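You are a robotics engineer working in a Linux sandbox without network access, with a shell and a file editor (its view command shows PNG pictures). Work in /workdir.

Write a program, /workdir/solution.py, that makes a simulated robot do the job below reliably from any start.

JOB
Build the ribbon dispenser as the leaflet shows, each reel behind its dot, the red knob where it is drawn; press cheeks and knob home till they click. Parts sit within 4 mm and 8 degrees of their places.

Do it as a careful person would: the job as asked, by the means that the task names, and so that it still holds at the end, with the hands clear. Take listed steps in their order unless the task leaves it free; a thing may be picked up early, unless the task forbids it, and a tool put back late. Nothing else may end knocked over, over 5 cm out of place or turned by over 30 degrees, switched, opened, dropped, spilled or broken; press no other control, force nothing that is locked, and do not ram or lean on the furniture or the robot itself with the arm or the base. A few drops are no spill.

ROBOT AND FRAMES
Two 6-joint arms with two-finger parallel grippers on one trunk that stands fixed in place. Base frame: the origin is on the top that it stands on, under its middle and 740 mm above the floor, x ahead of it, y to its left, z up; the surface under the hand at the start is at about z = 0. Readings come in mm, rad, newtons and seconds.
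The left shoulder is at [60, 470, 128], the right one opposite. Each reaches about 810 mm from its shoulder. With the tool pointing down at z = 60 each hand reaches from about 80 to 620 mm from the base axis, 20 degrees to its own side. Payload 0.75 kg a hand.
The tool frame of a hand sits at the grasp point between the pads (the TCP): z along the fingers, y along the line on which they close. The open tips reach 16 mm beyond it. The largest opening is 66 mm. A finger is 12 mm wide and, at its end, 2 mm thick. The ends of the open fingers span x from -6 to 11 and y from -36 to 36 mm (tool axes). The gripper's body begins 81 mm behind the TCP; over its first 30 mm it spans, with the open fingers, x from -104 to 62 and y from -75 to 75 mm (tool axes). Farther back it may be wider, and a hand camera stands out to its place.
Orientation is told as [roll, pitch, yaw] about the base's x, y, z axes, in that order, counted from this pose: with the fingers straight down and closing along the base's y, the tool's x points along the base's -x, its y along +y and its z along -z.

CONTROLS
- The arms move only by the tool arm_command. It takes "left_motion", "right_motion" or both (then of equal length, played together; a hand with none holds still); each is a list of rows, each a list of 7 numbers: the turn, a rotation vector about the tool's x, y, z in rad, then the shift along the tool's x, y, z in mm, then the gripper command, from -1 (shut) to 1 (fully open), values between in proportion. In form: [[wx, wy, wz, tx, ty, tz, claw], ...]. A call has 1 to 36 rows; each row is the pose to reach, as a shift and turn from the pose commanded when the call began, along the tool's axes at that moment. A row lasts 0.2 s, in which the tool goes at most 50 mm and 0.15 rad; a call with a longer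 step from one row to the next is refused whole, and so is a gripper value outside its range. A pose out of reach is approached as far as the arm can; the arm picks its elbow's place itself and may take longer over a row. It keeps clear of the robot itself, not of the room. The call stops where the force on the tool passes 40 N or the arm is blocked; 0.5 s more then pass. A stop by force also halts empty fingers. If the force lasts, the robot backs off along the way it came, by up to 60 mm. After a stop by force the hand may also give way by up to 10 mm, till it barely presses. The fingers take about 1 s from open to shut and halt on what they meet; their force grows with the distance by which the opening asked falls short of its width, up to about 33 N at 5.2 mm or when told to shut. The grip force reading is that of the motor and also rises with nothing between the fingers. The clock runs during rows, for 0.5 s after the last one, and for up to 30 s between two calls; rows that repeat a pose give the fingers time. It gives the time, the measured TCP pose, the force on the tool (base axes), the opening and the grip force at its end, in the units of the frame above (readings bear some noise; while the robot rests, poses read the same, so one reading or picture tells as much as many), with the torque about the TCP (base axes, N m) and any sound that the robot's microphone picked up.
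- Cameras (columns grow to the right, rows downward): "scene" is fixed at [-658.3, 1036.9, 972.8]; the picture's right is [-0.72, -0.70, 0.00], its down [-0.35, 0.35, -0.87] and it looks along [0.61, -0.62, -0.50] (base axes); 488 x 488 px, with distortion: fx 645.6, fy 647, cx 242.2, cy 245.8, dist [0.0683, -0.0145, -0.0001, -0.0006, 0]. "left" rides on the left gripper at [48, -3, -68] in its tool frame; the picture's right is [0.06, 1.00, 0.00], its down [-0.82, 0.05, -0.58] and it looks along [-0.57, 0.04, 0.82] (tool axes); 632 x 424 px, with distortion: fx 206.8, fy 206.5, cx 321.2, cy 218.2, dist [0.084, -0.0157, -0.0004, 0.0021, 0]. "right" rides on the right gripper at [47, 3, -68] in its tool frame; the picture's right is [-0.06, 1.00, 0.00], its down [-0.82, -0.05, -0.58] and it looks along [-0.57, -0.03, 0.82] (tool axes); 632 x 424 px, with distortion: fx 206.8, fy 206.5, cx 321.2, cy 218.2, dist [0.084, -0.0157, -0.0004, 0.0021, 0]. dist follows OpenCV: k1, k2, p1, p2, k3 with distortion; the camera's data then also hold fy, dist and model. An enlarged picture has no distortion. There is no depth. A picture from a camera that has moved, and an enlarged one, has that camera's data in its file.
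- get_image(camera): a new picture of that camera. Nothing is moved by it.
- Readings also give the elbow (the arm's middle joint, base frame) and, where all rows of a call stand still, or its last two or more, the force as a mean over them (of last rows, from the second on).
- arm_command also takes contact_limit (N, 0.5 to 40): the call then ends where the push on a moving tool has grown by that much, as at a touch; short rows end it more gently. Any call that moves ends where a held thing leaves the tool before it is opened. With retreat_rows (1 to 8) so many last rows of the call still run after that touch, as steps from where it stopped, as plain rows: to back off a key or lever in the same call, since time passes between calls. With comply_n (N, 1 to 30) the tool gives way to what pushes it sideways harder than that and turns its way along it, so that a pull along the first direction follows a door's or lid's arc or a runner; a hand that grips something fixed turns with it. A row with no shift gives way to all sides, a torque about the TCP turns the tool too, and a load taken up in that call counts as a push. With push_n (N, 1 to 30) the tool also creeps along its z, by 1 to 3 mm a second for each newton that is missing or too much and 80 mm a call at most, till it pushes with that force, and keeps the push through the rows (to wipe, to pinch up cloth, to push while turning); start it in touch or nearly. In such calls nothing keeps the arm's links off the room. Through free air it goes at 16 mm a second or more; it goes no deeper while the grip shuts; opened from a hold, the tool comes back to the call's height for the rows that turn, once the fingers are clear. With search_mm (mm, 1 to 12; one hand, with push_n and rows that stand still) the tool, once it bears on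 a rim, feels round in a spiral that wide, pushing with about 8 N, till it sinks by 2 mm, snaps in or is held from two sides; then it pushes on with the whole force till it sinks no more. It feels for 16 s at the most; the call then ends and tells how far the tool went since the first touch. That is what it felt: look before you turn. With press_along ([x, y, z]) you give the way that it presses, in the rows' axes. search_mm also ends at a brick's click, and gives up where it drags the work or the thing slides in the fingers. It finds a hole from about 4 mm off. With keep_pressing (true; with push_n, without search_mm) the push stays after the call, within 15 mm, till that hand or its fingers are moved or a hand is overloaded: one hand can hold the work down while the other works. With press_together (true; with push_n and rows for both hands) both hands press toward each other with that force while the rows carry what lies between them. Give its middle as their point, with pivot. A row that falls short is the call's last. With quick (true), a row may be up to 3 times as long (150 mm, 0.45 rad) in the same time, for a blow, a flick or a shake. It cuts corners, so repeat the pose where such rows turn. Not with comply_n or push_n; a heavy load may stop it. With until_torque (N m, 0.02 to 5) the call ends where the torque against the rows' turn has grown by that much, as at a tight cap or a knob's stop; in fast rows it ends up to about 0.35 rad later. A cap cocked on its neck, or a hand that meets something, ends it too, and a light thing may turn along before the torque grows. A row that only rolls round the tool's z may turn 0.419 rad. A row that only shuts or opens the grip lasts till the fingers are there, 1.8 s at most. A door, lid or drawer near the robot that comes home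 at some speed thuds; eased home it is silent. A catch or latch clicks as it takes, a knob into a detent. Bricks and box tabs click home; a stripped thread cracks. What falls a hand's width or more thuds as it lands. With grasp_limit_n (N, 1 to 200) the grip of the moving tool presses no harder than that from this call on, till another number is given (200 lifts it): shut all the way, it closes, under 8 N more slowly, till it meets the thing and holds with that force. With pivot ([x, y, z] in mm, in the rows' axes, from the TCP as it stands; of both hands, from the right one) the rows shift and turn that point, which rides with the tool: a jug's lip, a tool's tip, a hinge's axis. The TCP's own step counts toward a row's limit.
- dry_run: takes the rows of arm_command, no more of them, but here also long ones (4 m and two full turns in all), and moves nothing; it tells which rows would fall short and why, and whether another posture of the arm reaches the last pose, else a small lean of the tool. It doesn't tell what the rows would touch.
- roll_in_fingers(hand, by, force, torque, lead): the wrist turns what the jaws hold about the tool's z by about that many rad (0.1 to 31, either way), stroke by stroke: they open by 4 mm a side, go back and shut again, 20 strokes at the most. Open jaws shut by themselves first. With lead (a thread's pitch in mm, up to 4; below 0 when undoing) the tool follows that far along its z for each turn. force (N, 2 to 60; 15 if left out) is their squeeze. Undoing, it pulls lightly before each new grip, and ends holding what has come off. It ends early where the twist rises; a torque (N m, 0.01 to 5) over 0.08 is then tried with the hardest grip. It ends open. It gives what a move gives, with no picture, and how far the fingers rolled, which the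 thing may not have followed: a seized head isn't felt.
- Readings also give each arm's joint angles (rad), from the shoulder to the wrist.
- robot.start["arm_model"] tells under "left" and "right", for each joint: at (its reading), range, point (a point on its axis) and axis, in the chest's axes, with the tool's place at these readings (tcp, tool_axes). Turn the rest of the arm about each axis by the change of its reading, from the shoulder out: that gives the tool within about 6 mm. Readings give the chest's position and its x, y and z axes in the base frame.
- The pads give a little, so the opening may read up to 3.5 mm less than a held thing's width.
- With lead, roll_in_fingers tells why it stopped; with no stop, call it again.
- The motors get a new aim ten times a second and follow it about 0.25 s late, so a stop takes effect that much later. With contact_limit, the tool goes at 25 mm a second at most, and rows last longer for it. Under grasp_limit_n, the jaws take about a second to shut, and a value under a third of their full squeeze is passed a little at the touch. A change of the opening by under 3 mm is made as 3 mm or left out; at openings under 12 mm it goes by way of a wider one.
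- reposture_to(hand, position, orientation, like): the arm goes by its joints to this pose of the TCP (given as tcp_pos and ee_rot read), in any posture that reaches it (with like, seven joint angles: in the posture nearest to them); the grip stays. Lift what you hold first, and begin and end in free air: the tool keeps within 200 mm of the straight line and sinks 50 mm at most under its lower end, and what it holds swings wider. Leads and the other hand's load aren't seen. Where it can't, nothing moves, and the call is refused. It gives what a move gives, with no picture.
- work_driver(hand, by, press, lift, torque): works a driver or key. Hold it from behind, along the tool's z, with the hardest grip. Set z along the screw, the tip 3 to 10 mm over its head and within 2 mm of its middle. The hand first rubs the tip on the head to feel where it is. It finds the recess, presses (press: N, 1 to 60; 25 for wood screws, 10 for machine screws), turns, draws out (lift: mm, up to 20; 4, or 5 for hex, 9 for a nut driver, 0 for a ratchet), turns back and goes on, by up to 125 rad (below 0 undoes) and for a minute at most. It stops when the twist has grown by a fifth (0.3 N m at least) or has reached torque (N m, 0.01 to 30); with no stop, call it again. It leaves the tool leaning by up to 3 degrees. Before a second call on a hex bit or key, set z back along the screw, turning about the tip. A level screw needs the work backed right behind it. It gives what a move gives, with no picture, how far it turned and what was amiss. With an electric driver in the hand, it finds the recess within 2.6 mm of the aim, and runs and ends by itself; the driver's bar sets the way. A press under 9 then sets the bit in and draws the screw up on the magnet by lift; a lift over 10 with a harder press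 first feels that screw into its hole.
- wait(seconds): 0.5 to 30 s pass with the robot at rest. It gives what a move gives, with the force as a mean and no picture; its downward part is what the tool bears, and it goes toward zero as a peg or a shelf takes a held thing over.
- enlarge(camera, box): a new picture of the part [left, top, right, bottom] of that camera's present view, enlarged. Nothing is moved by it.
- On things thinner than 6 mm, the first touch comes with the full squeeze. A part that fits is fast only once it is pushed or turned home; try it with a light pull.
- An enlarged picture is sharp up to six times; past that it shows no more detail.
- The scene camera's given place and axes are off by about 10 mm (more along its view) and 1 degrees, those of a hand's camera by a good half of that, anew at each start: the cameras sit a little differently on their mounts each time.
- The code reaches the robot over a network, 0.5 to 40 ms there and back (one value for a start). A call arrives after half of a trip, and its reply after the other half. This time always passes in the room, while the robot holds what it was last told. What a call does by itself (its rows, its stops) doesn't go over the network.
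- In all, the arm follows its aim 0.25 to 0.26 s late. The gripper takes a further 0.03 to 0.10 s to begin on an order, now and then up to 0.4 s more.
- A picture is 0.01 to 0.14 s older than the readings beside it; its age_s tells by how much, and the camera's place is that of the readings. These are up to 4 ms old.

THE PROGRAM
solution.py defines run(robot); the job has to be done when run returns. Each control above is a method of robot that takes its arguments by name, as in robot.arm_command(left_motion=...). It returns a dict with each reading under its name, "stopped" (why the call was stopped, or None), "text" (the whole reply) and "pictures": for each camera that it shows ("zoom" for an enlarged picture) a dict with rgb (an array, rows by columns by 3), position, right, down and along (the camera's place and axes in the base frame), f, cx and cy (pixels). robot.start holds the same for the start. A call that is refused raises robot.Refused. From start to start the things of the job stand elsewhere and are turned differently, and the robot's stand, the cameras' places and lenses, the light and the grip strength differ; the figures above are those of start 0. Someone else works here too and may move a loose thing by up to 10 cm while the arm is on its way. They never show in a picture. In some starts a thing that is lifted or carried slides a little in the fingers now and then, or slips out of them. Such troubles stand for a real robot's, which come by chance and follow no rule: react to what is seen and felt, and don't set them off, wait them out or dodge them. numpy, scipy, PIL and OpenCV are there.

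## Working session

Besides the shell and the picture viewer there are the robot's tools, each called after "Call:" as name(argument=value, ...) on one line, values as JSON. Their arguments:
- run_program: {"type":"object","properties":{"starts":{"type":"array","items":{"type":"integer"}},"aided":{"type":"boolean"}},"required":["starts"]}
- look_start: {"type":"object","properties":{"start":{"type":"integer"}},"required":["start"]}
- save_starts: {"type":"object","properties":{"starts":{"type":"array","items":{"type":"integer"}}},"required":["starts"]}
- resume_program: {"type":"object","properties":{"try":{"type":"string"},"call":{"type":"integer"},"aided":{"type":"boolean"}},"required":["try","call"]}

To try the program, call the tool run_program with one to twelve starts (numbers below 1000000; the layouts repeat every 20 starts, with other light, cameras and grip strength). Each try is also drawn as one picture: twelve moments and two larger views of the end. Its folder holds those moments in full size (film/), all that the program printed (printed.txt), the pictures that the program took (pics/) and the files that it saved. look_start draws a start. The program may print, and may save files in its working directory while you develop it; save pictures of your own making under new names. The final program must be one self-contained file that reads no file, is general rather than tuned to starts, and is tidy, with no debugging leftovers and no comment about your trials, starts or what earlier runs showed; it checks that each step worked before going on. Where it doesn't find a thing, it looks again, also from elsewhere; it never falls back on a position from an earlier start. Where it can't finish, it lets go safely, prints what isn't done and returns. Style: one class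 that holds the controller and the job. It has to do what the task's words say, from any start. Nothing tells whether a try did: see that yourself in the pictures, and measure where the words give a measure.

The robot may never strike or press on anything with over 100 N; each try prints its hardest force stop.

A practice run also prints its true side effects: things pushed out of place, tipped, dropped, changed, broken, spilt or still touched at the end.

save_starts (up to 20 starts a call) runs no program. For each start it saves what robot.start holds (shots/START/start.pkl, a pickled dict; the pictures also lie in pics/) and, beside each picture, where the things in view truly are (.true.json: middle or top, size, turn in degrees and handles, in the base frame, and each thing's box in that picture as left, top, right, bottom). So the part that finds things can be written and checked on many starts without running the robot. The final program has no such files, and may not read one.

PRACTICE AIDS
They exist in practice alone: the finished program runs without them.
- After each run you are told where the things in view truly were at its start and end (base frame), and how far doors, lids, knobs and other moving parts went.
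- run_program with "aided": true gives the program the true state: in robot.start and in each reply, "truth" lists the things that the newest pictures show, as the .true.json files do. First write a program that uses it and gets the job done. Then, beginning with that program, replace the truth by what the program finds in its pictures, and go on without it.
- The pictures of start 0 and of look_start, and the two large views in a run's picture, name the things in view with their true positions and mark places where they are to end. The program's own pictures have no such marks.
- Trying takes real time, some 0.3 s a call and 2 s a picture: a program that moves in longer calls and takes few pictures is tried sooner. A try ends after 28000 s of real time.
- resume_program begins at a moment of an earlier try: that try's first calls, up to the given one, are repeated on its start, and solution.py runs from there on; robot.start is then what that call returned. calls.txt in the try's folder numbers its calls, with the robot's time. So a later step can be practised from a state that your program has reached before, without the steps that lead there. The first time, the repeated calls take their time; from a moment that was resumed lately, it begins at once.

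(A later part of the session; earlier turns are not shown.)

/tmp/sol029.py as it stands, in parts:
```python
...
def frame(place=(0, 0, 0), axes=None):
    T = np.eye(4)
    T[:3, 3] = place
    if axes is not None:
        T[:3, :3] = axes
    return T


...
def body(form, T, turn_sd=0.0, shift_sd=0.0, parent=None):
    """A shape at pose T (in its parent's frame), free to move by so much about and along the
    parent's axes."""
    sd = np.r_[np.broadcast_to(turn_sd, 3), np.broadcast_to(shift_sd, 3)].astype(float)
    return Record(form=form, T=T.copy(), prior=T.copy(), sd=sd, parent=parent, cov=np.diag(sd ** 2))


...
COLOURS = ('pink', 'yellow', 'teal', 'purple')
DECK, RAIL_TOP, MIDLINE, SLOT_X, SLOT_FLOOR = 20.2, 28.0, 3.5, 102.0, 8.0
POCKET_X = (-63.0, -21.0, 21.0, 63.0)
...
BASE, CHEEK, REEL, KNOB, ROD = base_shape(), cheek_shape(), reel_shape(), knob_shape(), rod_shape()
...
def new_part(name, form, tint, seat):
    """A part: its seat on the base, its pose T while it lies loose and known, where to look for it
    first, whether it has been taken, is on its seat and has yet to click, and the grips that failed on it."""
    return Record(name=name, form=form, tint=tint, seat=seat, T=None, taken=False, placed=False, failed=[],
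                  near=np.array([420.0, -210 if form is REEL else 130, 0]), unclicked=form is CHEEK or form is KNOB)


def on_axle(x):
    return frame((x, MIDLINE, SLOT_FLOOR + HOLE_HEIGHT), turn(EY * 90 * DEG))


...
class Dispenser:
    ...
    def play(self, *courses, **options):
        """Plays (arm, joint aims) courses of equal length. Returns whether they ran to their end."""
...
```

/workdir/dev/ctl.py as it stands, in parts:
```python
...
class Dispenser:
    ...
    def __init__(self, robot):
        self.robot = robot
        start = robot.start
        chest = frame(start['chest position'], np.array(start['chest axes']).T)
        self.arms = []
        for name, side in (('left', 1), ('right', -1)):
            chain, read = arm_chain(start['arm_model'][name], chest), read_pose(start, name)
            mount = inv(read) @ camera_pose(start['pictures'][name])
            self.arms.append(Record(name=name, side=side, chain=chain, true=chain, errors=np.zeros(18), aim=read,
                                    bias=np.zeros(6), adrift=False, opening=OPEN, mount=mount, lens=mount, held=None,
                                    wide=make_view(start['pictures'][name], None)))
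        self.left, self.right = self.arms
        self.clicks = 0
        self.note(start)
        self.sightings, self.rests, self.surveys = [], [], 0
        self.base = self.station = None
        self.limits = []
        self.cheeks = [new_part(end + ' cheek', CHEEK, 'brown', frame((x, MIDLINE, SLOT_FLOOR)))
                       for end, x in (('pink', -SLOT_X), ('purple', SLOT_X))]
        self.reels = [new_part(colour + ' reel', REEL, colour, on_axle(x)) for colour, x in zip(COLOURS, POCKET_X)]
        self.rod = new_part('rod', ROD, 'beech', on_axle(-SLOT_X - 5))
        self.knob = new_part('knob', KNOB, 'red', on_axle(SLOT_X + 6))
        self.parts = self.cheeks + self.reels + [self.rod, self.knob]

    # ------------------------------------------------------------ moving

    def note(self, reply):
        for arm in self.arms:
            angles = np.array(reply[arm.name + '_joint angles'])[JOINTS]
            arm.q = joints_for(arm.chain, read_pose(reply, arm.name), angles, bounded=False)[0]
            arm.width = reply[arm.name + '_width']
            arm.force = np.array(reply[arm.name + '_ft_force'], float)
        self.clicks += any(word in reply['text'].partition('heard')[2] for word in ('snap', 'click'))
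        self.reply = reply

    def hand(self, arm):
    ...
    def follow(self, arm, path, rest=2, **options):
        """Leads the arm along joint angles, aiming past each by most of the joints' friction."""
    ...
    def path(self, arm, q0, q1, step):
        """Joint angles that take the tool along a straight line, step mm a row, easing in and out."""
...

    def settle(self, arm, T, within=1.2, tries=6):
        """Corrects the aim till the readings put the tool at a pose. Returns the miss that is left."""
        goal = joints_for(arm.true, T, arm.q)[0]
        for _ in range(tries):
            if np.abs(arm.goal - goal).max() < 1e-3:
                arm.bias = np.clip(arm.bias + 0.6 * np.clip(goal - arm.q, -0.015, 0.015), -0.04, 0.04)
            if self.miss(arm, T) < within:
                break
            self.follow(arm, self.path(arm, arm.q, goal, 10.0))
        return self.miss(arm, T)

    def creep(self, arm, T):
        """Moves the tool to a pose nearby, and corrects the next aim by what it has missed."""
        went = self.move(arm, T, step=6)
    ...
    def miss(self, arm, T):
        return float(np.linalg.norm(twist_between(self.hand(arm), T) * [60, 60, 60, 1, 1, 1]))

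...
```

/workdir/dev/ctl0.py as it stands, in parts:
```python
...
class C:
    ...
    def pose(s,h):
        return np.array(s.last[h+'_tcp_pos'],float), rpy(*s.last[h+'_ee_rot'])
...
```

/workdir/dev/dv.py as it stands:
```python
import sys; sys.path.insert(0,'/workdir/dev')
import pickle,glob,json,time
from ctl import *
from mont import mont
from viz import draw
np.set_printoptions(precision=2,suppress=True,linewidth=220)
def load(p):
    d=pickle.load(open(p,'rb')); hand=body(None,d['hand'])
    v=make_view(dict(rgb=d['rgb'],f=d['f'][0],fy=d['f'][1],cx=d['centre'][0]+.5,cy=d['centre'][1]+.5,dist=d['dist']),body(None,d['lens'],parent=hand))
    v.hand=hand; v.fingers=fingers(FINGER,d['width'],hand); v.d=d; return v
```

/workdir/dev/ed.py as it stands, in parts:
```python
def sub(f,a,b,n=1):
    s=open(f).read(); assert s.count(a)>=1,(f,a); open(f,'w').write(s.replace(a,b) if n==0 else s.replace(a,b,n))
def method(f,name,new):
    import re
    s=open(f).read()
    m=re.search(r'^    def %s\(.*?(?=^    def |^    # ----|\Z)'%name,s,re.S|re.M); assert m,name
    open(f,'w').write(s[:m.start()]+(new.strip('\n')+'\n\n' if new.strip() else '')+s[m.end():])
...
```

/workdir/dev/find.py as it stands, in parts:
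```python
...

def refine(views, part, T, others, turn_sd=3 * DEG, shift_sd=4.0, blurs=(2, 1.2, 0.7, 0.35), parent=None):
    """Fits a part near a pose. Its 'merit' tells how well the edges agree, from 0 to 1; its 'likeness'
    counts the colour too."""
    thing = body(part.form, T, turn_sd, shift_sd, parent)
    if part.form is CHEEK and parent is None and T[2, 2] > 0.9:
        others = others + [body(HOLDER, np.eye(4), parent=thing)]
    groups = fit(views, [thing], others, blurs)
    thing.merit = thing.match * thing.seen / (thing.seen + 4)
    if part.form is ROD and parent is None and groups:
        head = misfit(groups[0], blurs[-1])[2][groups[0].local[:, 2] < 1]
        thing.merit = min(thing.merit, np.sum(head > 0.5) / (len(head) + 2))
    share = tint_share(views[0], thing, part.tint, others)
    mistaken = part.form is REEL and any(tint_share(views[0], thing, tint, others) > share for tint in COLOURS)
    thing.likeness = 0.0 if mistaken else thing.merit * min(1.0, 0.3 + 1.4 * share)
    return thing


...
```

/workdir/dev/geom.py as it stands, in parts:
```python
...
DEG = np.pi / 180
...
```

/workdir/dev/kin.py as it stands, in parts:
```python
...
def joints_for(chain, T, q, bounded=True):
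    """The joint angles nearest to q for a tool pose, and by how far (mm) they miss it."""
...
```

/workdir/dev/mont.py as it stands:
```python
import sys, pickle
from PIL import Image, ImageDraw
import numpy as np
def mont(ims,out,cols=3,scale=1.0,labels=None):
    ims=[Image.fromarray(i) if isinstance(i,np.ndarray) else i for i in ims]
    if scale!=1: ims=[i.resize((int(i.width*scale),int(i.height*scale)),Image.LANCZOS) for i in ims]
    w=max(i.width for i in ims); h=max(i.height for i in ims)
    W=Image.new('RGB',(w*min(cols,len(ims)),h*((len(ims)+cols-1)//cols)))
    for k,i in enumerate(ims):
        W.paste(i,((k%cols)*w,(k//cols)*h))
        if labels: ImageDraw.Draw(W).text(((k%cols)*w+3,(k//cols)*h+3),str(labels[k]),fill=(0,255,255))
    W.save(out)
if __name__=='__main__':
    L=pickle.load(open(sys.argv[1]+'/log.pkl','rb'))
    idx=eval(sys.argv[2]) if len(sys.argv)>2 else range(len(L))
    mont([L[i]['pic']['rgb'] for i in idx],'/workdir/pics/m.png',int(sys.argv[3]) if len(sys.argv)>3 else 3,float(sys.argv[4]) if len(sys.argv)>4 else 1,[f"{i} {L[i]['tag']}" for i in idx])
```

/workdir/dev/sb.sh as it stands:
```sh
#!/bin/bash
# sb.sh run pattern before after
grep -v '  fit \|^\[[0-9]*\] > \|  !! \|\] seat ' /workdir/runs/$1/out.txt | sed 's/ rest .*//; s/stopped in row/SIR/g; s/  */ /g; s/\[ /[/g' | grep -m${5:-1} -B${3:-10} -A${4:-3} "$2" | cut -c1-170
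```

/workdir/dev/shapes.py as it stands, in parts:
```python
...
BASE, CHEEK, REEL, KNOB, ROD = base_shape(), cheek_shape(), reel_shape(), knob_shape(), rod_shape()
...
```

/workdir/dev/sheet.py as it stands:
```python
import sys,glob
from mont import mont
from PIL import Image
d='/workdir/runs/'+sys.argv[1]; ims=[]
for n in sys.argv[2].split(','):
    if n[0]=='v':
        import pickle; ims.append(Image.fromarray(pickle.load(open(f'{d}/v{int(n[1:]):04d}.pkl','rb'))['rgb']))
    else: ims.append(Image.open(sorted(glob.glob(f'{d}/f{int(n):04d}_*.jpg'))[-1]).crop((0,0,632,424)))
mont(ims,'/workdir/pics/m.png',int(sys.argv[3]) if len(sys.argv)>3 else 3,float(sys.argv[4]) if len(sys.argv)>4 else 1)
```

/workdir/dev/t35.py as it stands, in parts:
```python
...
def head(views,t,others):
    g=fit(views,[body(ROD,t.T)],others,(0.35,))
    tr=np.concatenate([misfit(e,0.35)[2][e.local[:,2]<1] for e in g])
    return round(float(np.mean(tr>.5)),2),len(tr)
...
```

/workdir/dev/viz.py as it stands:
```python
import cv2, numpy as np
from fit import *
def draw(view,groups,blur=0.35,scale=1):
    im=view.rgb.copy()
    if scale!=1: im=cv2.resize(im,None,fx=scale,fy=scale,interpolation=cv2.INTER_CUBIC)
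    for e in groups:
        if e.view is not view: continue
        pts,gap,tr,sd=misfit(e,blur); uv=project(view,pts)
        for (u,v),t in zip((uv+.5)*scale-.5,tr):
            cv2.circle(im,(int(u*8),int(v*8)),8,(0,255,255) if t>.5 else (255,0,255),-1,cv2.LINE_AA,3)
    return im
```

```bash
cd /workdir/runs && for d in 02[1-9]_start*; do grep '\] rod [0-9]' $d/out.txt | tr -d '[]' | awk -v d=$d '$7<-2.8 && $3>0 {printf "%s out %s x%.1f y%.1f z%.1f F %.0f %.0f %.0f\n", d,$3,$7,$8,$9,$10,$11,$12}'; done; grep -h -m1 'heard' 029_start67/out.txt; grep -n '\] rod 2[23]' 029_start6[0-4]/out.txt | cut -c1-120
```

```text
023_start48 out 20 x-5.1 y-0.2 z-1.6 F -2 6 0
023_start48 out 12 x-7.6 y2.8 z-2.2 F -3 13 4
023_start48 out 27 x-3.8 y-0.3 z-1.1 F -1 2 -1
023_start48 out 19 x-4.0 y0.3 z-1.1 F -1 4 0
023_start49 out 19 x-3.2 y-0.6 z-1.3 F -2 5 -0
024_start52 out 220 x-3.9 y0.2 z-1.3 F -2 4 0
024_start58 out 20 x-3.5 y-0.2 z-0.9 F -2 6 2
029_start63 out 220 x-4.8 y1.5 z0.0 F -0 5 1
029_start63 out 20 x-4.3 y-0.9 z-1.7 F -5 7 2
029_start63 out 12 x-7.1 y3.4 z-2.0 F -5 11 3
029_start63 out 27 x-3.3 y-0.8 z-0.3 F -4 3 1
029_start63 out 19 x-4.8 y3.0 z-0.6 F -4 6 3
029_start63 out 11 x-9.8 y4.2 z-1.3 F -5 13 6
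029_start63 out 19 x-5.5 y0.0 z-0.2 F -3 7 1
029_start63 out 11 x-8.9 y2.8 z-1.1 F -3 12 4
029_start63 out 20 x-4.6 y0.7 z-0.9 F -0 6 0
029_start63 out 12 x-10.5 y4.0 z-1.4 F -3 14 4
[127]    >> arm_command {} None heard: snap
029_start60/out.txt:461:[345] rod 236 [ 0.02  0.03  0.32 -0.76 -0.7   0.29] [-0.7  0.9 -0.4]
029_start60/out.txt:465:[348] rod 228 [-0.09 -0.07  0.15 -0.79 -0.71 -0.39] [ 1.   0.3 -0.5]
029_start60/out.txt:469:[351] rod 220 [-0.09  0.12  0.12 -0.09  0.21 -0.  ] [ 0.8 -0.3 -0.5]
029_start61/out.txt:433:[330] rod 236 [ 0.06 -0.02 -0.11 -0.93 -2.39  0.11] [-0.5  0.4 -0.2]
029_start61/out.txt:437:[333] rod 228 [ 0.09  0.04  0.16 -0.34 -0.06 -0.33] [-0.8  0.1 -0.8]
029_start61/out.txt:441:[336] rod 220 [ 0.23 -0.03  0.31  0.24  0.48  0.53] [-0.6 -0.6 -0.6]
029_start62/out.txt:434:[335] rod 237 [ 0.22  0.09  0.05 -0.06  0.69 -1.4 ] [-0.2  0.7 -0.8]
029_start62/out.txt:438:[338] rod 229 [0.11 0.01 0.27 0.45 0.38 0.09] [-0.2 -0.1 -1.5]
029_start62/out.txt:442:[341] rod 221 [-0.09  0.12  0.18  0.19 -0.16  0.01] [-0.4  1.   0.6]
029_start63/out.txt:450:[346] rod 236 [-0.28  0.05 -0.23 -0.08 -1.    0.1 ] [-0.9  0.9 -0.2]
029_start63/out.txt:454:[349] rod 228 [-0.16  0.05 -0.19 -0.18 -0.27  0.79] [-0.2 -0.4 -0.4]
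029_start63/out.txt:458:[352] rod 220 [ 0.6   0.51  0.09 -4.75  1.52  0.01] [-0.2  4.6  1.4]
029_start64/out.txt:447:[341] rod 236 [-0.18  0.1   0.23  0.18 -1.78 -0.92] [ 0.1 -0.7 -0.6]
029_start64/out.txt:451:[344] rod 228 [-0.36  0.04  0.07 -2.11 -0.67  0.23] [-1.1 -0.6 -0.2]
029_start64/out.txt:455:[347] rod 220 [-0.12 -0.14  0.   -0.83 -0.24 -0.03] [-1.   1.3 -0.2]
```

```bash
cd /workdir/dev && ./sb.sh 029_start65 'SETBACK' 14 2 3 | grep -v 'open_to'; ./sb.sh 029_start67 'SETBACK' 8 1 1| grep -v 'open_to'; ./sb.sh 029_start60 'SETBACK' 8 14 1| grep -v 'open_to'
```

```text
[391] < resight left knob (484.4,340.0,6.9) z[-0. 0.45 0.89] yaw 67.9
[395] < settle left 0.79 [-0.13 0.03 0.04 0.63 0.06 -0.45]
[398] held knob 0.82 [-0.04 1.29 0.1 0.66 0.02 -1.04]
[400] held knob 0.75 [0.02 0.3 -0.05 0.17 0.1 -0.12]
[403] < settle left 1.11 [0.12 -0.21 0.14 0.47 0.24 -0.93]
[406] plan knob True 0.65 right 24 (322.0,-35.5,22.3) z[0. 0. -1.] yaw -90.0 (249.5,-121.2,57.7) z[-0.34 0. -0.94] yaw 89.4
[410] resight 0.87 [0.49 0. -0.12 -10.13 -8.49 -0.12]
[410] < resight right knob (311.9,-59.0,11.9) z[0. 1. 0.01] yaw 90.0
[414] < settle right 1.92 [0. -0.07 -0.06 0.12 -0.8 1.73]
[415] resight 0.86 [0.27 0. -0.16 0.06 0.18 -0.44]
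[415] < resight right knob (311.9,-58.8,11.4) z[0.01 1. 0.01] yaw 90.0
[419] < settle right 15.70 [1.63 -0.87 0.02 1.91 3.6 15.03]
[419] SETBACK the fingers do not get round the knob
[421] >> arm_command {} None right hand out of reach, approached as far as the arm can: row 1 (row 1: the arm can't take that pose from this posture; short by 0.0 mm and 
--
[430] < sight_base left True (243.3,1.4,0.2) z[-0. -0. 1.] yaw -90.5
[431] STATE ['knob']
[435] spot knob 0.89 (312.5,-58.3,10.7) z[0.01 1. 0.02] yaw 90.0
[435] plan knob True 1.57 right 24 (316.1,-43.5,20.6) z[-0.34 0.02 -0.94] yaw -90.5 (248.9,-121.8,57.7) z[-0.34 0.01 -0.94] yaw 89.5
[437] resight 0.88 [-0.18 -0. 0.32 -0.94 -0.39 0.65]
[437] < resight right knob (311.5,-58.6,11.3) z[0. 1. 0.02] yaw 177.0
[441] < settle right 9.49 [-0.84 0.69 -0.02 -0.96 -1.68 -9.22]
[442] resight 0.89 [-0.04 0. 0.2 0.18 -0.33 0.55]
[442] < resight right knob (311.7,-59.0,11.9) z[-0. 1. 0.02] yaw 177.3
[446] < settle right 4.24 [-0.01 -0.32 -0.34 3.37 -1.63 1.92]
[449] held knob 0.92 [0. 0.13 0.07 0.63 -0.01 -4.11]
[452] < sight_base right False 
[453] < sight_base right False 
[453] SETBACK the base is not where it was
[458] < sight_base right True (243.8,1.9,-0.0) z[-0.01 -0.01 1. ] yaw -90.4
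[461] < sight_base left True (243.6,1.7,0.2) z[-0. -0. 1.] yaw -90.5
[462] STATE ['knob']
[465] < sight_base right False 
[466] < sight_base right False 
[466] SETBACK the base is not where it was
[468] < sight_base left True (243.7,1.6,0.1) z[-0. -0. 1.] yaw -90.5
[471] held knob 0.9 [0. -0.11 0.12 0.05 -0.04 0.03]
[418] plan knob True 1.45 right 24 (323.3,32.6,17.5) z[-0.1 0.56 -0.82] yaw 100.0 (250.0,-225.1,55.7) z[-0.01 0.82 -0.57] yaw -89.4
[421] resight 0.95 [0.46 -0.13 -0. -1.99 1.64 0.72]
[421] < resight right knob (320.0,41.6,0.7) z[-0. -0.01 1. ] yaw -80.0
[423] < settle right 1.16 [0.05 0.18 0.13 -0.12 0.67 -0.92]
[424] resight 0.94 [0.17 -0.03 -0. 0.12 0.09 -0.21]
[424] < resight right knob (320.1,41.7,0.5) z[-0. -0.01 1. ] yaw -80.0
[428] < settle right 5.79 [0.14 -0.1 -0.72 5.15 -1.57 1.98]
[428] SETBACK the fingers do not get round the knob
[435] < resight right knob (321.0,41.1,1.1) z[0. -0.01 1. ] yaw -70.0
[437] < settle right 1.25 [0.07 0.13 0.14 -0.64 0.83 -0.65]
[438] resight 0.95 [0.07 -0.06 -0. 0.37 -0.33 0.18]
[438] < resight right knob (321.4,40.7,1.3) z[0. -0.01 1. ] yaw -70.0
[440] < settle right 0.75 [-0.01 0.13 -0.18 -0.43 -0.08 -0.56]
[443] held knob 0.92 [-0.09 -1.07 -0.06 -0.58 0.01 -0.48]
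[445] >> arm_command {} SIR 32 (right hand): the held thing left the tool; the commanded pose is now the measured one heard: thud | SIR 32 (right hand): the held thing le
[445] SETBACK a part has slipped from the fingers
[451] < sight_base right True (235.6,-4.2,-0.5) z[-0. -0. 1.] yaw -91.1
[454] < sight_base left True (235.4,-4.5,0.4) z[-0. -0. 1.] yaw -91.1
[455] STATE ['knob']
[458] spot knob 0.83 (233.7,-137.8,17.1) z[-0.12 -0.99 -0.04] yaw 42.8
[458] plan knob True 0.72 right 24 (234.9,-153.5,26.2) z[-0.3 0.08 -0.95] yaw 83.0 (238.1,-127.7,58.2) z[-0.17 0.01 -0.98] yaw 88.9
[461] resight 0.91 [-1.38 0.17 -0.28 0.26 -2.84 -4.17]
[461] < resight right knob (233.9,-140.6,12.9) z[-0.13 -0.99 -0.02] yaw 169.8
[463] < settle right 0.85 [-0.17 0.05 -0.13 0.1 -0.81 -0.06]
[464] resight 0.87 [-0.67 0.09 -0.22 -0.27 -0.09 -0.59]
[464] < resight right knob (233.7,-140.7,12.3) z[-0.13 -0.99 -0.01] yaw 171.7
[468] < settle right 1.31 [0.18 -0.2 -0.02 0.48 1.03 0.58]
```

```bash
cd /workdir/dev && cat > t37.py <<'E'
from dv import *
run,lo,hi=sys.argv[1],int(sys.argv[2]),int(sys.argv[3])
f=open(f'/workdir/runs/{run}/play.pkl','rb')
while True:
    try: d=pickle.load(f)
    except EOFError: break
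    if lo<=d['n']<=hi: print(d['n'],d['arm'],d['who'],'q',d['q'],'miss',None if d['goal'] is None else (d['goal']-d['q'])*57.3,'bias',d['bias']*57.3,'F',d['force'],d['hand'][:3,3],d['stopped'])
E
python3 t37.py 029_start65 411 423; grep '^\[42[0-4]\]    >>' ../runs/029_start65/out.txt | cut -c1-500; python3 t37.py 029_start67 422 430; python3 t37.py 029_start67 449 454;  python3 sheet.py 029_start65 v415,v449,v452,v453,v465,v466 3 0.7
```

```text
411 right move q [ 1.04  0.55  1.34  0.02  1.23 -0.53] miss [ 0.07 -0.37 -0.02 -0.05  0.23  0.43] bias [-0.07 -0.32  0.22  0.22 -0.05 -0.29] F [ 1.   2.1 -0.6] [312.38 -44.38  59.  ] None
412 right settle q [ 1.04  0.55  1.34  0.02  1.23 -0.52] miss [ 0.05 -0.17 -0.11 -0.05 -0.07 -0.1 ] bias [-0.03 -0.54  0.21  0.19  0.09 -0.03] F [ 0.4  0.1 -0.1] [311.6  -45.39  60.21] None
413 right settle q [ 1.04  0.54  1.34  0.02  1.23 -0.52] miss [ 0.06  0.23 -0.13 -0.03 -0.25  0.01] bias [-0.   -0.65  0.15  0.16  0.05 -0.09] F [ 0.   0.2 -0.2] [311.62 -45.72  63.59] None
414 right settle q [ 1.04  0.54  1.34  0.02  1.23 -0.52] miss [ 0.03  0.26 -0.09  0.06 -0.13 -0.05] bias [ 0.03 -0.51  0.07  0.14 -0.1  -0.08] F [-0.3 -0.8  0. ] [312.02 -45.22  63.99] None
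416 right move q [ 1.04  0.58  1.38  0.02  1.13 -0.52] miss [-0.05  1.25  0.89  0.07 -0.87 -0.05] bias [ 0.03 -0.51  0.07  0.14 -0.1  -0.08] F [-0.8 -3.6 13.3] [313.95 -40.46  36.98] None
417 right settle q [ 1.04  0.57  1.39  0.02  1.12 -0.52] miss [-0.03  1.64  0.2   0.03  0.07 -0.02] bias [ 0.01  0.01  0.59  0.18 -0.62 -0.11] F [-2.5 -3.4 17.5] [314.02 -40.34  37.02] None
418 right settle q [ 1.03  0.57  1.39  0.03  1.12 -0.52] miss [ 0.07  1.64  0.17 -0.25  0.09  0.04] bias [-0.01  0.52  0.71  0.2  -0.57 -0.12] F [-1.5 -4.4 20.5] [313.99 -40.45  36.91] None
419 right settle q [ 1.04  0.57  1.39  0.02  1.12 -0.52] miss [-0.    1.6   0.24 -0.09  0.01  0.06] bias [ 0.03  1.04  0.81  0.04 -0.52 -0.1 ] F [-2.4 -3.9 22.5] [313.91 -40.35  36.92] None
420 left g q [ 0.43 -0.71  2.23 -0.01  1.47  0.52] miss [-0.23  0.81  0.19 -0.24 -0.09 -0.15] bias [ 0.06 -0.94 -0.91  0.28  0.24 -0.11] F [ 0.3 -0.6  0.6] [228.55 398.98 213.55] None
421 right g q [ 1.03  0.57  1.39  0.02  1.11 -0.52] miss [-59.05 -32.53 -79.7   -1.09 -63.79  29.58] bias [ 0.03  1.04  0.81  0.04 -0.52 -0.1 ] F [1.8 0.4 0.8] [317.28 -41.04  37.69] None
423 right g q [ 1.03  0.5   1.42  0.02  1.16 -0.52] miss [-58.83 -28.78 -81.62  -0.93 -66.67  29.55] bias [ 0.03  1.04  0.81  0.04 -0.52 -0.1 ] F [ 0.5 -1.1  0.4] [311.66 -55.36  59.81] None
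[421]    >> arm_command {} None right hand out of reach, approached as far as the arm can: row 1 (row 1: the arm can't take that pose from this posture; short by 0.0 mm and 0.052 rad)
422 right move q [0.91 0.53 1.54 0.72 0.77 1.78] miss [-0.19 -0.15 -0.16  0.33 -0.07 -0.81] bias [ 0.03 -0.77 -0.41  0.15 -0.06  0.03] F [-1.4 -1.4  0.6] [323.1   10.57  47.95] None
423 right settle q [0.9  0.53 1.54 0.73 0.77 1.76] miss [ 0.02 -0.24  0.19 -0.25 -0.16  0.23] bias [-0.08 -0.87 -0.5   0.35 -0.1  -0.45] F [-1.6 -0.6  0.1] [325.07  11.88  49.89] None
425 right move q [0.93 0.62 1.49 0.76 0.71 1.75] miss [ 0.57  0.46 -0.08 -0.04  0.01  0.03] bias [-0.06 -1.01 -0.38  0.2  -0.19 -0.32] F [-0.5 -1.3  1.8] [326.62  31.95  22.14] None
426 right settle q [0.93 0.62 1.48 0.76 0.71 1.75] miss [ 0.56  0.11  0.41 -0.4  -0.17  0.04] bias [ 0.28 -0.74 -0.43  0.18 -0.19 -0.3 ] F [ 1.8 -1.1  5.7] [326.82  33.95  21.88] None
427 right settle q [0.93 0.62 1.48 0.76 0.71 1.75] miss [ 0.54  0.13  0.15 -0.28  0.14  0.14] bias [ 0.61 -0.67 -0.19 -0.06 -0.29 -0.28] F [ 2.3 -2.1  8.8] [326.92  33.14  20.62] None
428 right settle q [0.93 0.62 1.48 0.75 0.71 1.76] miss [ 0.49  0.13  0.13  0.14  0.06 -0.34] bias [ 0.94 -0.59 -0.1  -0.23 -0.21 -0.19] F [ 4.1 -1.2  7.5] [326.54  32.54  19.96] None
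429 left g q [ 0.43 -0.74  2.26 -0.01  1.47  0.48] miss [ 0.25  1.11 -0.21 -0.19 -0.1   0.23] bias [-0.01 -1.43 -0.38  0.07  0.03  0.18] F [ 1.1 -0.1 -0.1] [227.65 401.28 212.19] None
430 right g q [0.93 0.62 1.48 0.75 0.71 1.76] miss [ 0.47  0.16  0.13  0.19  0.19 -0.13] bias [ 0.94 -0.59 -0.1  -0.23 -0.21 -0.19] F [ 3.4 -0.9  6.5] [326.84  32.75  20.26] None
450 right move q [0.88 0.88 0.98 0.68 1.32 1.31] miss [-0.05  0.04  0.66  0.26 -0.47 -0.11] bias [-0.02 -1.28 -0.92  0.29  0.2  -0.05] F [-2.1 -1.9  0.8] [326.2   37.46  21.6 ] None
451 right settle q [0.88 0.88 0.98 0.69 1.32 1.31] miss [-0.03 -0.    0.58  0.21 -0.03 -0.09] bias [-0.05 -1.26 -0.52  0.45 -0.08 -0.11] F [1.6 1.6 0.5] [327.18  38.14  20.71] None
452 right settle q [0.88 0.88 0.99 0.69 1.32 1.31] miss [-0.02  0.05  0.12 -0.02 -0.33 -0.11] bias [-0.07 -1.26 -0.17  0.57 -0.1  -0.16] F [ 0.2 -0.2 -0.5] [324.86  36.4   19.38] None
453 right settle q [0.88 0.89 1.   0.69 1.31 1.3 ] miss [-0.   -0.19 -0.39 -0.31  0.42  0.3 ] bias [-0.08 -1.23 -0.1   0.56 -0.3  -0.23] F [2.3 2.  1.7] [324.82  36.52  14.77] None
454 right g q [0.88 0.89 1.   0.7  1.31 1.3 ] miss [ 0.12 -0.15 -0.57 -0.57  0.47  0.58] bias [-0.08 -1.23 -0.1   0.56 -0.3  -0.23] F [0.5 1.  1.5] [325.1   36.1   14.75] None
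```

View /workdir/pics/m.png

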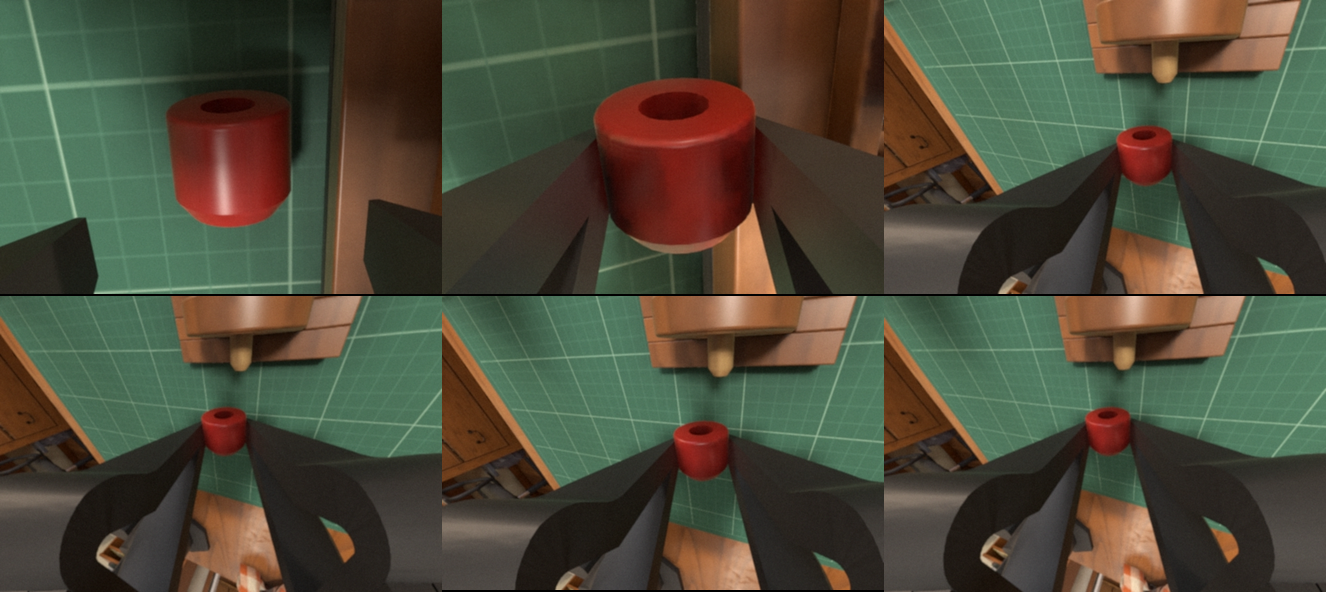

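```bash
cd /workdir/dev && ./sb.sh 029_start60 'SETBACK' 26 0 1| grep  'sight_base\|plan\|open_to\|held'; python3 t37.py 029_start60 440 446; python3 t37.py 024_start53 0 999 | grep -B1 'left the tool' | tail -2;  python3 t37.py 024_start54 0 999 | grep -B1 'left the tool' | tail -2; grep -c 'left the tool' ../runs/02[34]_*/out.txt ../runs/029*/out.txt | grep -v ':0'; grep -h 'SETBACK a part has slipped' -B3 ../runs/02[349]_*/out.txt | grep '!! \(fit_\|shift\|carry\)' | cut -c1-80
```

```text
[402] < open_to left (42,) -> 42.4 grip 0.0
[404] < sight_base left True (233.8,-5.0,-0.1) z[0. 0. 1.] yaw -91.3
[410] plan knob False 4.34 left 24 (481.8,314.3,28.1) z[0.01 0.01 -1. ] yaw -90.1 (325.0,40.0,20.0) z[0. 0. -1.] yaw 180.0
[420] < open_to left (0,) -> 22.5 grip 33.0
[422] held knob 0.86 [-0.22 -0.01 0. 0.81 0.07 0.33]
[425] held knob 0.91 [-0.11 -0.23 -0. 0.07 0.01 -0.29]
[431] < open_to left (40,) -> 39.5 grip 0.0
[432] plan knob True 1.34 right 24 (324.6,32.9,17.5) z[-0.2 0.54 -0.82] yaw 110.0 (234.6,-130.5,55.5) z[0.02 0.82 -0.57] yaw -91.4
[441] < open_to right (0,) -> 22.9 grip 33.2
[443] held knob 0.92 [-0.09 -1.07 -0.06 -0.58 0.01 -0.48]
[445] >> arm_command {} SIR 32 (right hand): the held thing left the tool; the commanded pose is now the measured one heard: thud | SIR 32 (right hand): the held thing le
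440 right settle q [0.91 0.67 1.4  0.79 0.78 1.69] miss [-0.03  0.01 -0.15 -0.12  0.13 -0.09] bias [ 0.14 -1.18 -0.48  0.2  -0.3   0.2 ] F [0.1 0.6 0.4] [323.55  33.42  18.25] None
441 right g q [0.91 0.67 1.4  0.78 0.77 1.69] miss [-0.05  0.02 -0.11  0.11  0.27 -0.16] bias [ 0.12 -1.17 -0.57  0.13 -0.22  0.15] F [-0.3  0.2 -1.2] [324.18  33.52  18.32] None
442 right move q [0.91 0.63 1.39 0.75 0.81 1.74] miss [ 0.03 -0.27 -0.25  0.07  0.47  0.08] bias [ 0.12 -1.17 -0.57  0.13 -0.22  0.15] F [-0.8 -0.5 -0.6] [324.93  32.7   39.32] None
446 left g q [ 0.47 -0.72  2.24 -0.08  1.46  0.5 ] miss [-0.73  1.02 -0.4   0.23 -0.33 -0.96] bias [-0.09 -1.62  0.23 -0.23 -0.21 -0.07] F [-1.2 -0.2 -0.9] [226.06 400.36 210.8 ] None
../runs/023_start41/out.txt:1
../runs/023_start42/out.txt:1
../runs/023_start43/out.txt:1
../runs/023_start47/out.txt:1
../runs/023_start49/out.txt:1
../runs/024_start53/out.txt:1
../runs/024_start54/out.txt:1
../runs/024_start55/out.txt:1
../runs/024_start56/out.txt:1
../runs/024_start58/out.txt:2
../runs/024_start59/out.txt:1
../runs/029_start60/out.txt:1
../runs/029_start66/out.txt:1
[40]   !! carry_base right  a part has slipped from the fingers
[40]   !! shift_base  a part has slipped from the fingers
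[68]   !! carry_base left  a part has slipped from the fingers
[68]   !! shift_base  a part has slipped from the fingers
[94]   !! carry_base right  a part has slipped from the fingers
[94]   !! shift_base  a part has slipped from the fingers
[385]   !! fit_knob knob a part has slipped from the fingers
[57]   !! carry_base right  a part has slipped from the fingers
[57]   !! shift_base  a part has slipped from the fingers
[402]   !! fit_knob knob a part has slipped from the fingers
[349]   !! fit_knob knob a part has slipped from the fingers
[58]   !! carry_base left  a part has slipped from the fingers
[58]   !! shift_base  a part has slipped from the fingers
[59]   !! carry_base left  a part has slipped from the fingers
[59]   !! shift_base  a part has slipped from the fingers
[39]   !! carry_base right  a part has slipped from the fingers
[39]   !! shift_base  a part has slipped from the fingers
[64]   !! carry_base right  a part has slipped from the fingers
[64]   !! shift_base  a part has slipped from the fingers
[53]   !! carry_base right  a part has slipped from the fingers
[53]   !! shift_base  a part has slipped from the fingers
[445]   !! fit_knob knob a part has slipped from the fingers
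[125]   !! fit_cheek purple cheek a part has slipped from the fingers
```

```bash
cd /workdir/dev && mkdir -p bak4 && cp geom.py kin.py fit.py shapes.py find.py grips.py ctl.py job.py bak4/ && cp ../solution.py bak4/solution_029.py && cat ed.py && python3 - <<'E'
from ed import *
# sounds
sub('ctl.py',"""        self.clicks += any(word in reply['text'].partition('heard')[2] for word in ('snap', 'click'))
        self.reply = reply
""","""        heard = reply['text'].partition('heard')[2].partition('\\n')[0]
        self.clicks += 'snap' in heard or 'click' in heard
        for cheek in self.cheeks:
            cheek.unclicked |= 'pop' in heard
        self.reply = reply
""")
sub('ctl.py',"""        self.clicks = 0
        self.note(start)
        self.sightings, self.rests, self.surveys = [], [], 0
""","""        self.sightings, self.rests, self.surveys, self.clicks = [], [], 0, 0
""")
sub('ctl.py',"""        self.parts = self.cheeks + self.reels + [self.rod, self.knob]
""","""        self.parts = self.cheeks + self.reels + [self.rod, self.knob]
        self.note(start)
""")
method('ctl.py','settle','''    def settle(self, arm, T, within=1.2, tries=6):
        """Corrects the aim till the readings put the tool at a pose. Returns the miss that is left."""
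        goal, bias = joints_for(arm.true, T, arm.q)[0], arm.bias
        for _ in range(tries):
            if np.abs(arm.goal - goal).max() < 1e-3:
                arm.bias = np.clip(arm.bias + 0.6 * np.clip(goal - arm.q, -0.015, 0.015), -0.04, 0.04)
            if self.miss(arm, T) < within or np.linalg.norm(arm.force) > 12 and arm.bias is not bias and self.miss(arm, T) > 6:
                break
            self.follow(arm, self.path(arm, arm.q, goal, 10.0))
        if self.miss(arm, T) > 5:
            arm.bias = bias
        return self.miss(arm, T)
''')
sub('ctl.py',"if self.miss(arm, T) < within or np.linalg.norm(arm.force) > 12 and arm.bias is not bias and self.miss(arm, T) > 6:","if self.miss(arm, T) < within:")
# finding
sub('find.py',"def refine(views, part, T, others, turn_sd=3 * DEG, shift_sd=4.0, blurs=(2, 1.2, 0.7, 0.35), parent=None):\n    \"\"\"Fits a part near a pose. Its 'merit' tells how well the edges agree, from 0 to 1; its 'likeness'\n    counts the colour too.\"\"\"",
"def refine(views, part, T, others, turn_sd=3 * DEG, shift_sd=4.0, blurs=(2, 1.2, 0.7, 0.35), parent=None):\n    \"\"\"Fits a part near a pose. Its 'merit' tells how well the edges agree, from 0 to 1; its 'likeness'\n    counts the colour too. A rod that is not in the hand has to show its head.\"\"\"")
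sub('find.py',"if part.form is ROD and parent is None and groups:","if part.form is ROD and parent is not views[0].hand and groups:")
E
grep -n "def seeds" -A3 find.py | head -5
```

```text
def sub(f,a,b,n=1):
    s=open(f).read(); assert s.count(a)>=1,(f,a); open(f,'w').write(s.replace(a,b) if n==0 else s.replace(a,b,n))
def method(f,name,new):
    import re
    s=open(f).read()
    m=re.search(r'^    def %s\(.*?(?=^    def |^    # ----|\Z)'%name,s,re.S|re.M); assert m,name
    open(f,'w').write(s[:m.start()]+(new.strip('\n')+'\n\n' if new.strip() else '')+s[m.end():])
def func(f,name,new):
    import re
    s=open(f).read()
    m=re.search(r'^def %s\(.*?(?=^\S|\Z)'%name,s,re.S|re.M); assert m,name
    open(f,'w').write(s[:m.start()]+(new.strip('\n')+'\n\n\n' if new.strip() else '')+s[m.end():])
122:def seeds(view, part, known, base, on_base):
123-    """Places in front of the leaflet where a part may be, by its colour, leaving out things that are known."""
124-    light, per_mm = view.lab[..., 0], view.f[0] / eye_of(view)[2]
125-    coarse = np.stack(np.meshgrid(*[np.arange(4, n, 8) for n in view.size]), -1)
```

```bash
cd /workdir/dev && cat > t38.py <<'E'
from dv import *
from multiprocessing import Pool
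P=[new_part(e+' cheek',CHEEK,'brown',frame((x,MIDLINE,SLOT_FLOOR))) for e,x in(('pink',-SLOT_X),('purple',SLOT_X))]+[new_part(c+' reel',REEL,c,on_axle(x)) for c,x in zip(COLOURS,POCKET_X)]
rod=new_part('rod',ROD,'beech',on_axle(-SLOT_X-5)); knob=new_part('knob',KNOB,'red',on_axle(SLOT_X+6))
def one(r):
    out=[]
    for p in sorted(glob.glob(r+'/v0[3-9]*.pkl')):
        d=pickle.load(open(p,'rb'))
        if 'rod' in d['placed'] and d['who'] in('confirm','inspect'):
            v=load(p); B=d['base']; others=v.fingers+[body(BASE,B)]+[body(q.form,B@q.seat) for q in P+[knob] if q.name in d['placed']]
            t=refine([v],rod,rod.seat,others,parent=body(None,B))
            out.append(f"{d['who'][0]}{d['arm'][0]} {t.merit:.2f}/{t.match:.2f}")
    return r[-11:]+' '+' | '.join(out[:9])
with Pool(4) as p:
    for s in p.map(one,sorted(glob.glob('/workdir/runs/02[49]_start*'))): print(s)
E
nproc; python3 t38.py
```

```text
2
024_start50 cl 0.94/0.99 | cl 0.90/0.94 | il 0.00/0.96
024_start51 cl 0.94/0.99 | cl 0.93/0.98 | il 0.00/0.96
024_start52 cl 0.94/0.99 | cl 0.92/0.96 | il 0.00/1.00 | ir 0.75/0.97 | il 0.86/0.93
024_start53 cl 0.94/0.99 | il 0.00/1.00 | cl 0.93/0.98 | il 0.00/0.93 | ir 0.87/0.98 | il 0.88/0.95
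024_start54 cl 0.94/0.99 | il 0.00/0.96 | cl 0.91/0.95 | il 0.00/1.00
024_start55 cl 0.95/1.00 | cl 0.92/0.96 | il 0.00/1.00 | ir 0.88/1.00 | il 0.93/0.96
024_start56 cl 0.94/0.99 | cl 0.87/0.91 | il 0.00/1.00
024_start57 cl 0.94/0.99 | cl 0.93/0.98 | il 0.00/1.00 | ir 0.71/0.95 | il 0.93/0.98
024_start58 cl 0.95/1.00 | cl 0.93/0.98 | il 0.00/0.89 | ir 0.86/1.00 | il 0.88/0.91
024_start59 cl 0.95/1.00 | cl 0.92/0.96 | il 0.00/1.00
029_start60 cl 0.93/0.97 | il 0.00/0.96 | cl 0.85/0.89 | il 0.00/0.96 | ir 0.85/1.00 | il 0.73/0.75
029_start61 cl 0.93/0.97 | cl 0.91/0.95 | il 0.00/1.00
029_start62 cl 0.94/0.99 | cl 0.92/0.96 | il 0.00/1.00
029_start63 cl 0.24/0.29 | il 0.00/1.00 | cl 0.31/0.33 | il 0.25/0.97 | cl 0.30/0.32 | il 0.40/0.97 | cl 0.30/0.32 | il 0.00/1.00 | cl 0.34/0.35
029_start64 cl 0.95/1.00 | cl 0.87/0.91 | il 0.43/0.91
029_start65 cl 0.91/0.96 | il 0.00/1.00 | il 0.00/0.96 | il 0.00/1.00 | cl 0.87/0.91 | il 0.00/1.00 | ir 0.85/0.95 | il 0.85/0.91
029_start66 
029_start67 cl 0.91/0.96 | il 0.00/1.00 | cl 0.90/0.94 | il 0.00/1.00 | ir 0.84/0.90 | il 0.85/0.90
029_start68 cl 0.94/0.99 | cl 0.88/0.93 | il 0.00/1.00 | ir 0.88/1.00 | il 0.82/0.86
029_start69 cl 0.91/0.96 | cl 0.86/0.90 | il 0.00/0.96 | ir 0.88/0.98 | il 0.91/0.95 | ir 0.91/0.98 | il 0.00/0.94 | ir 0.92/0.97
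```

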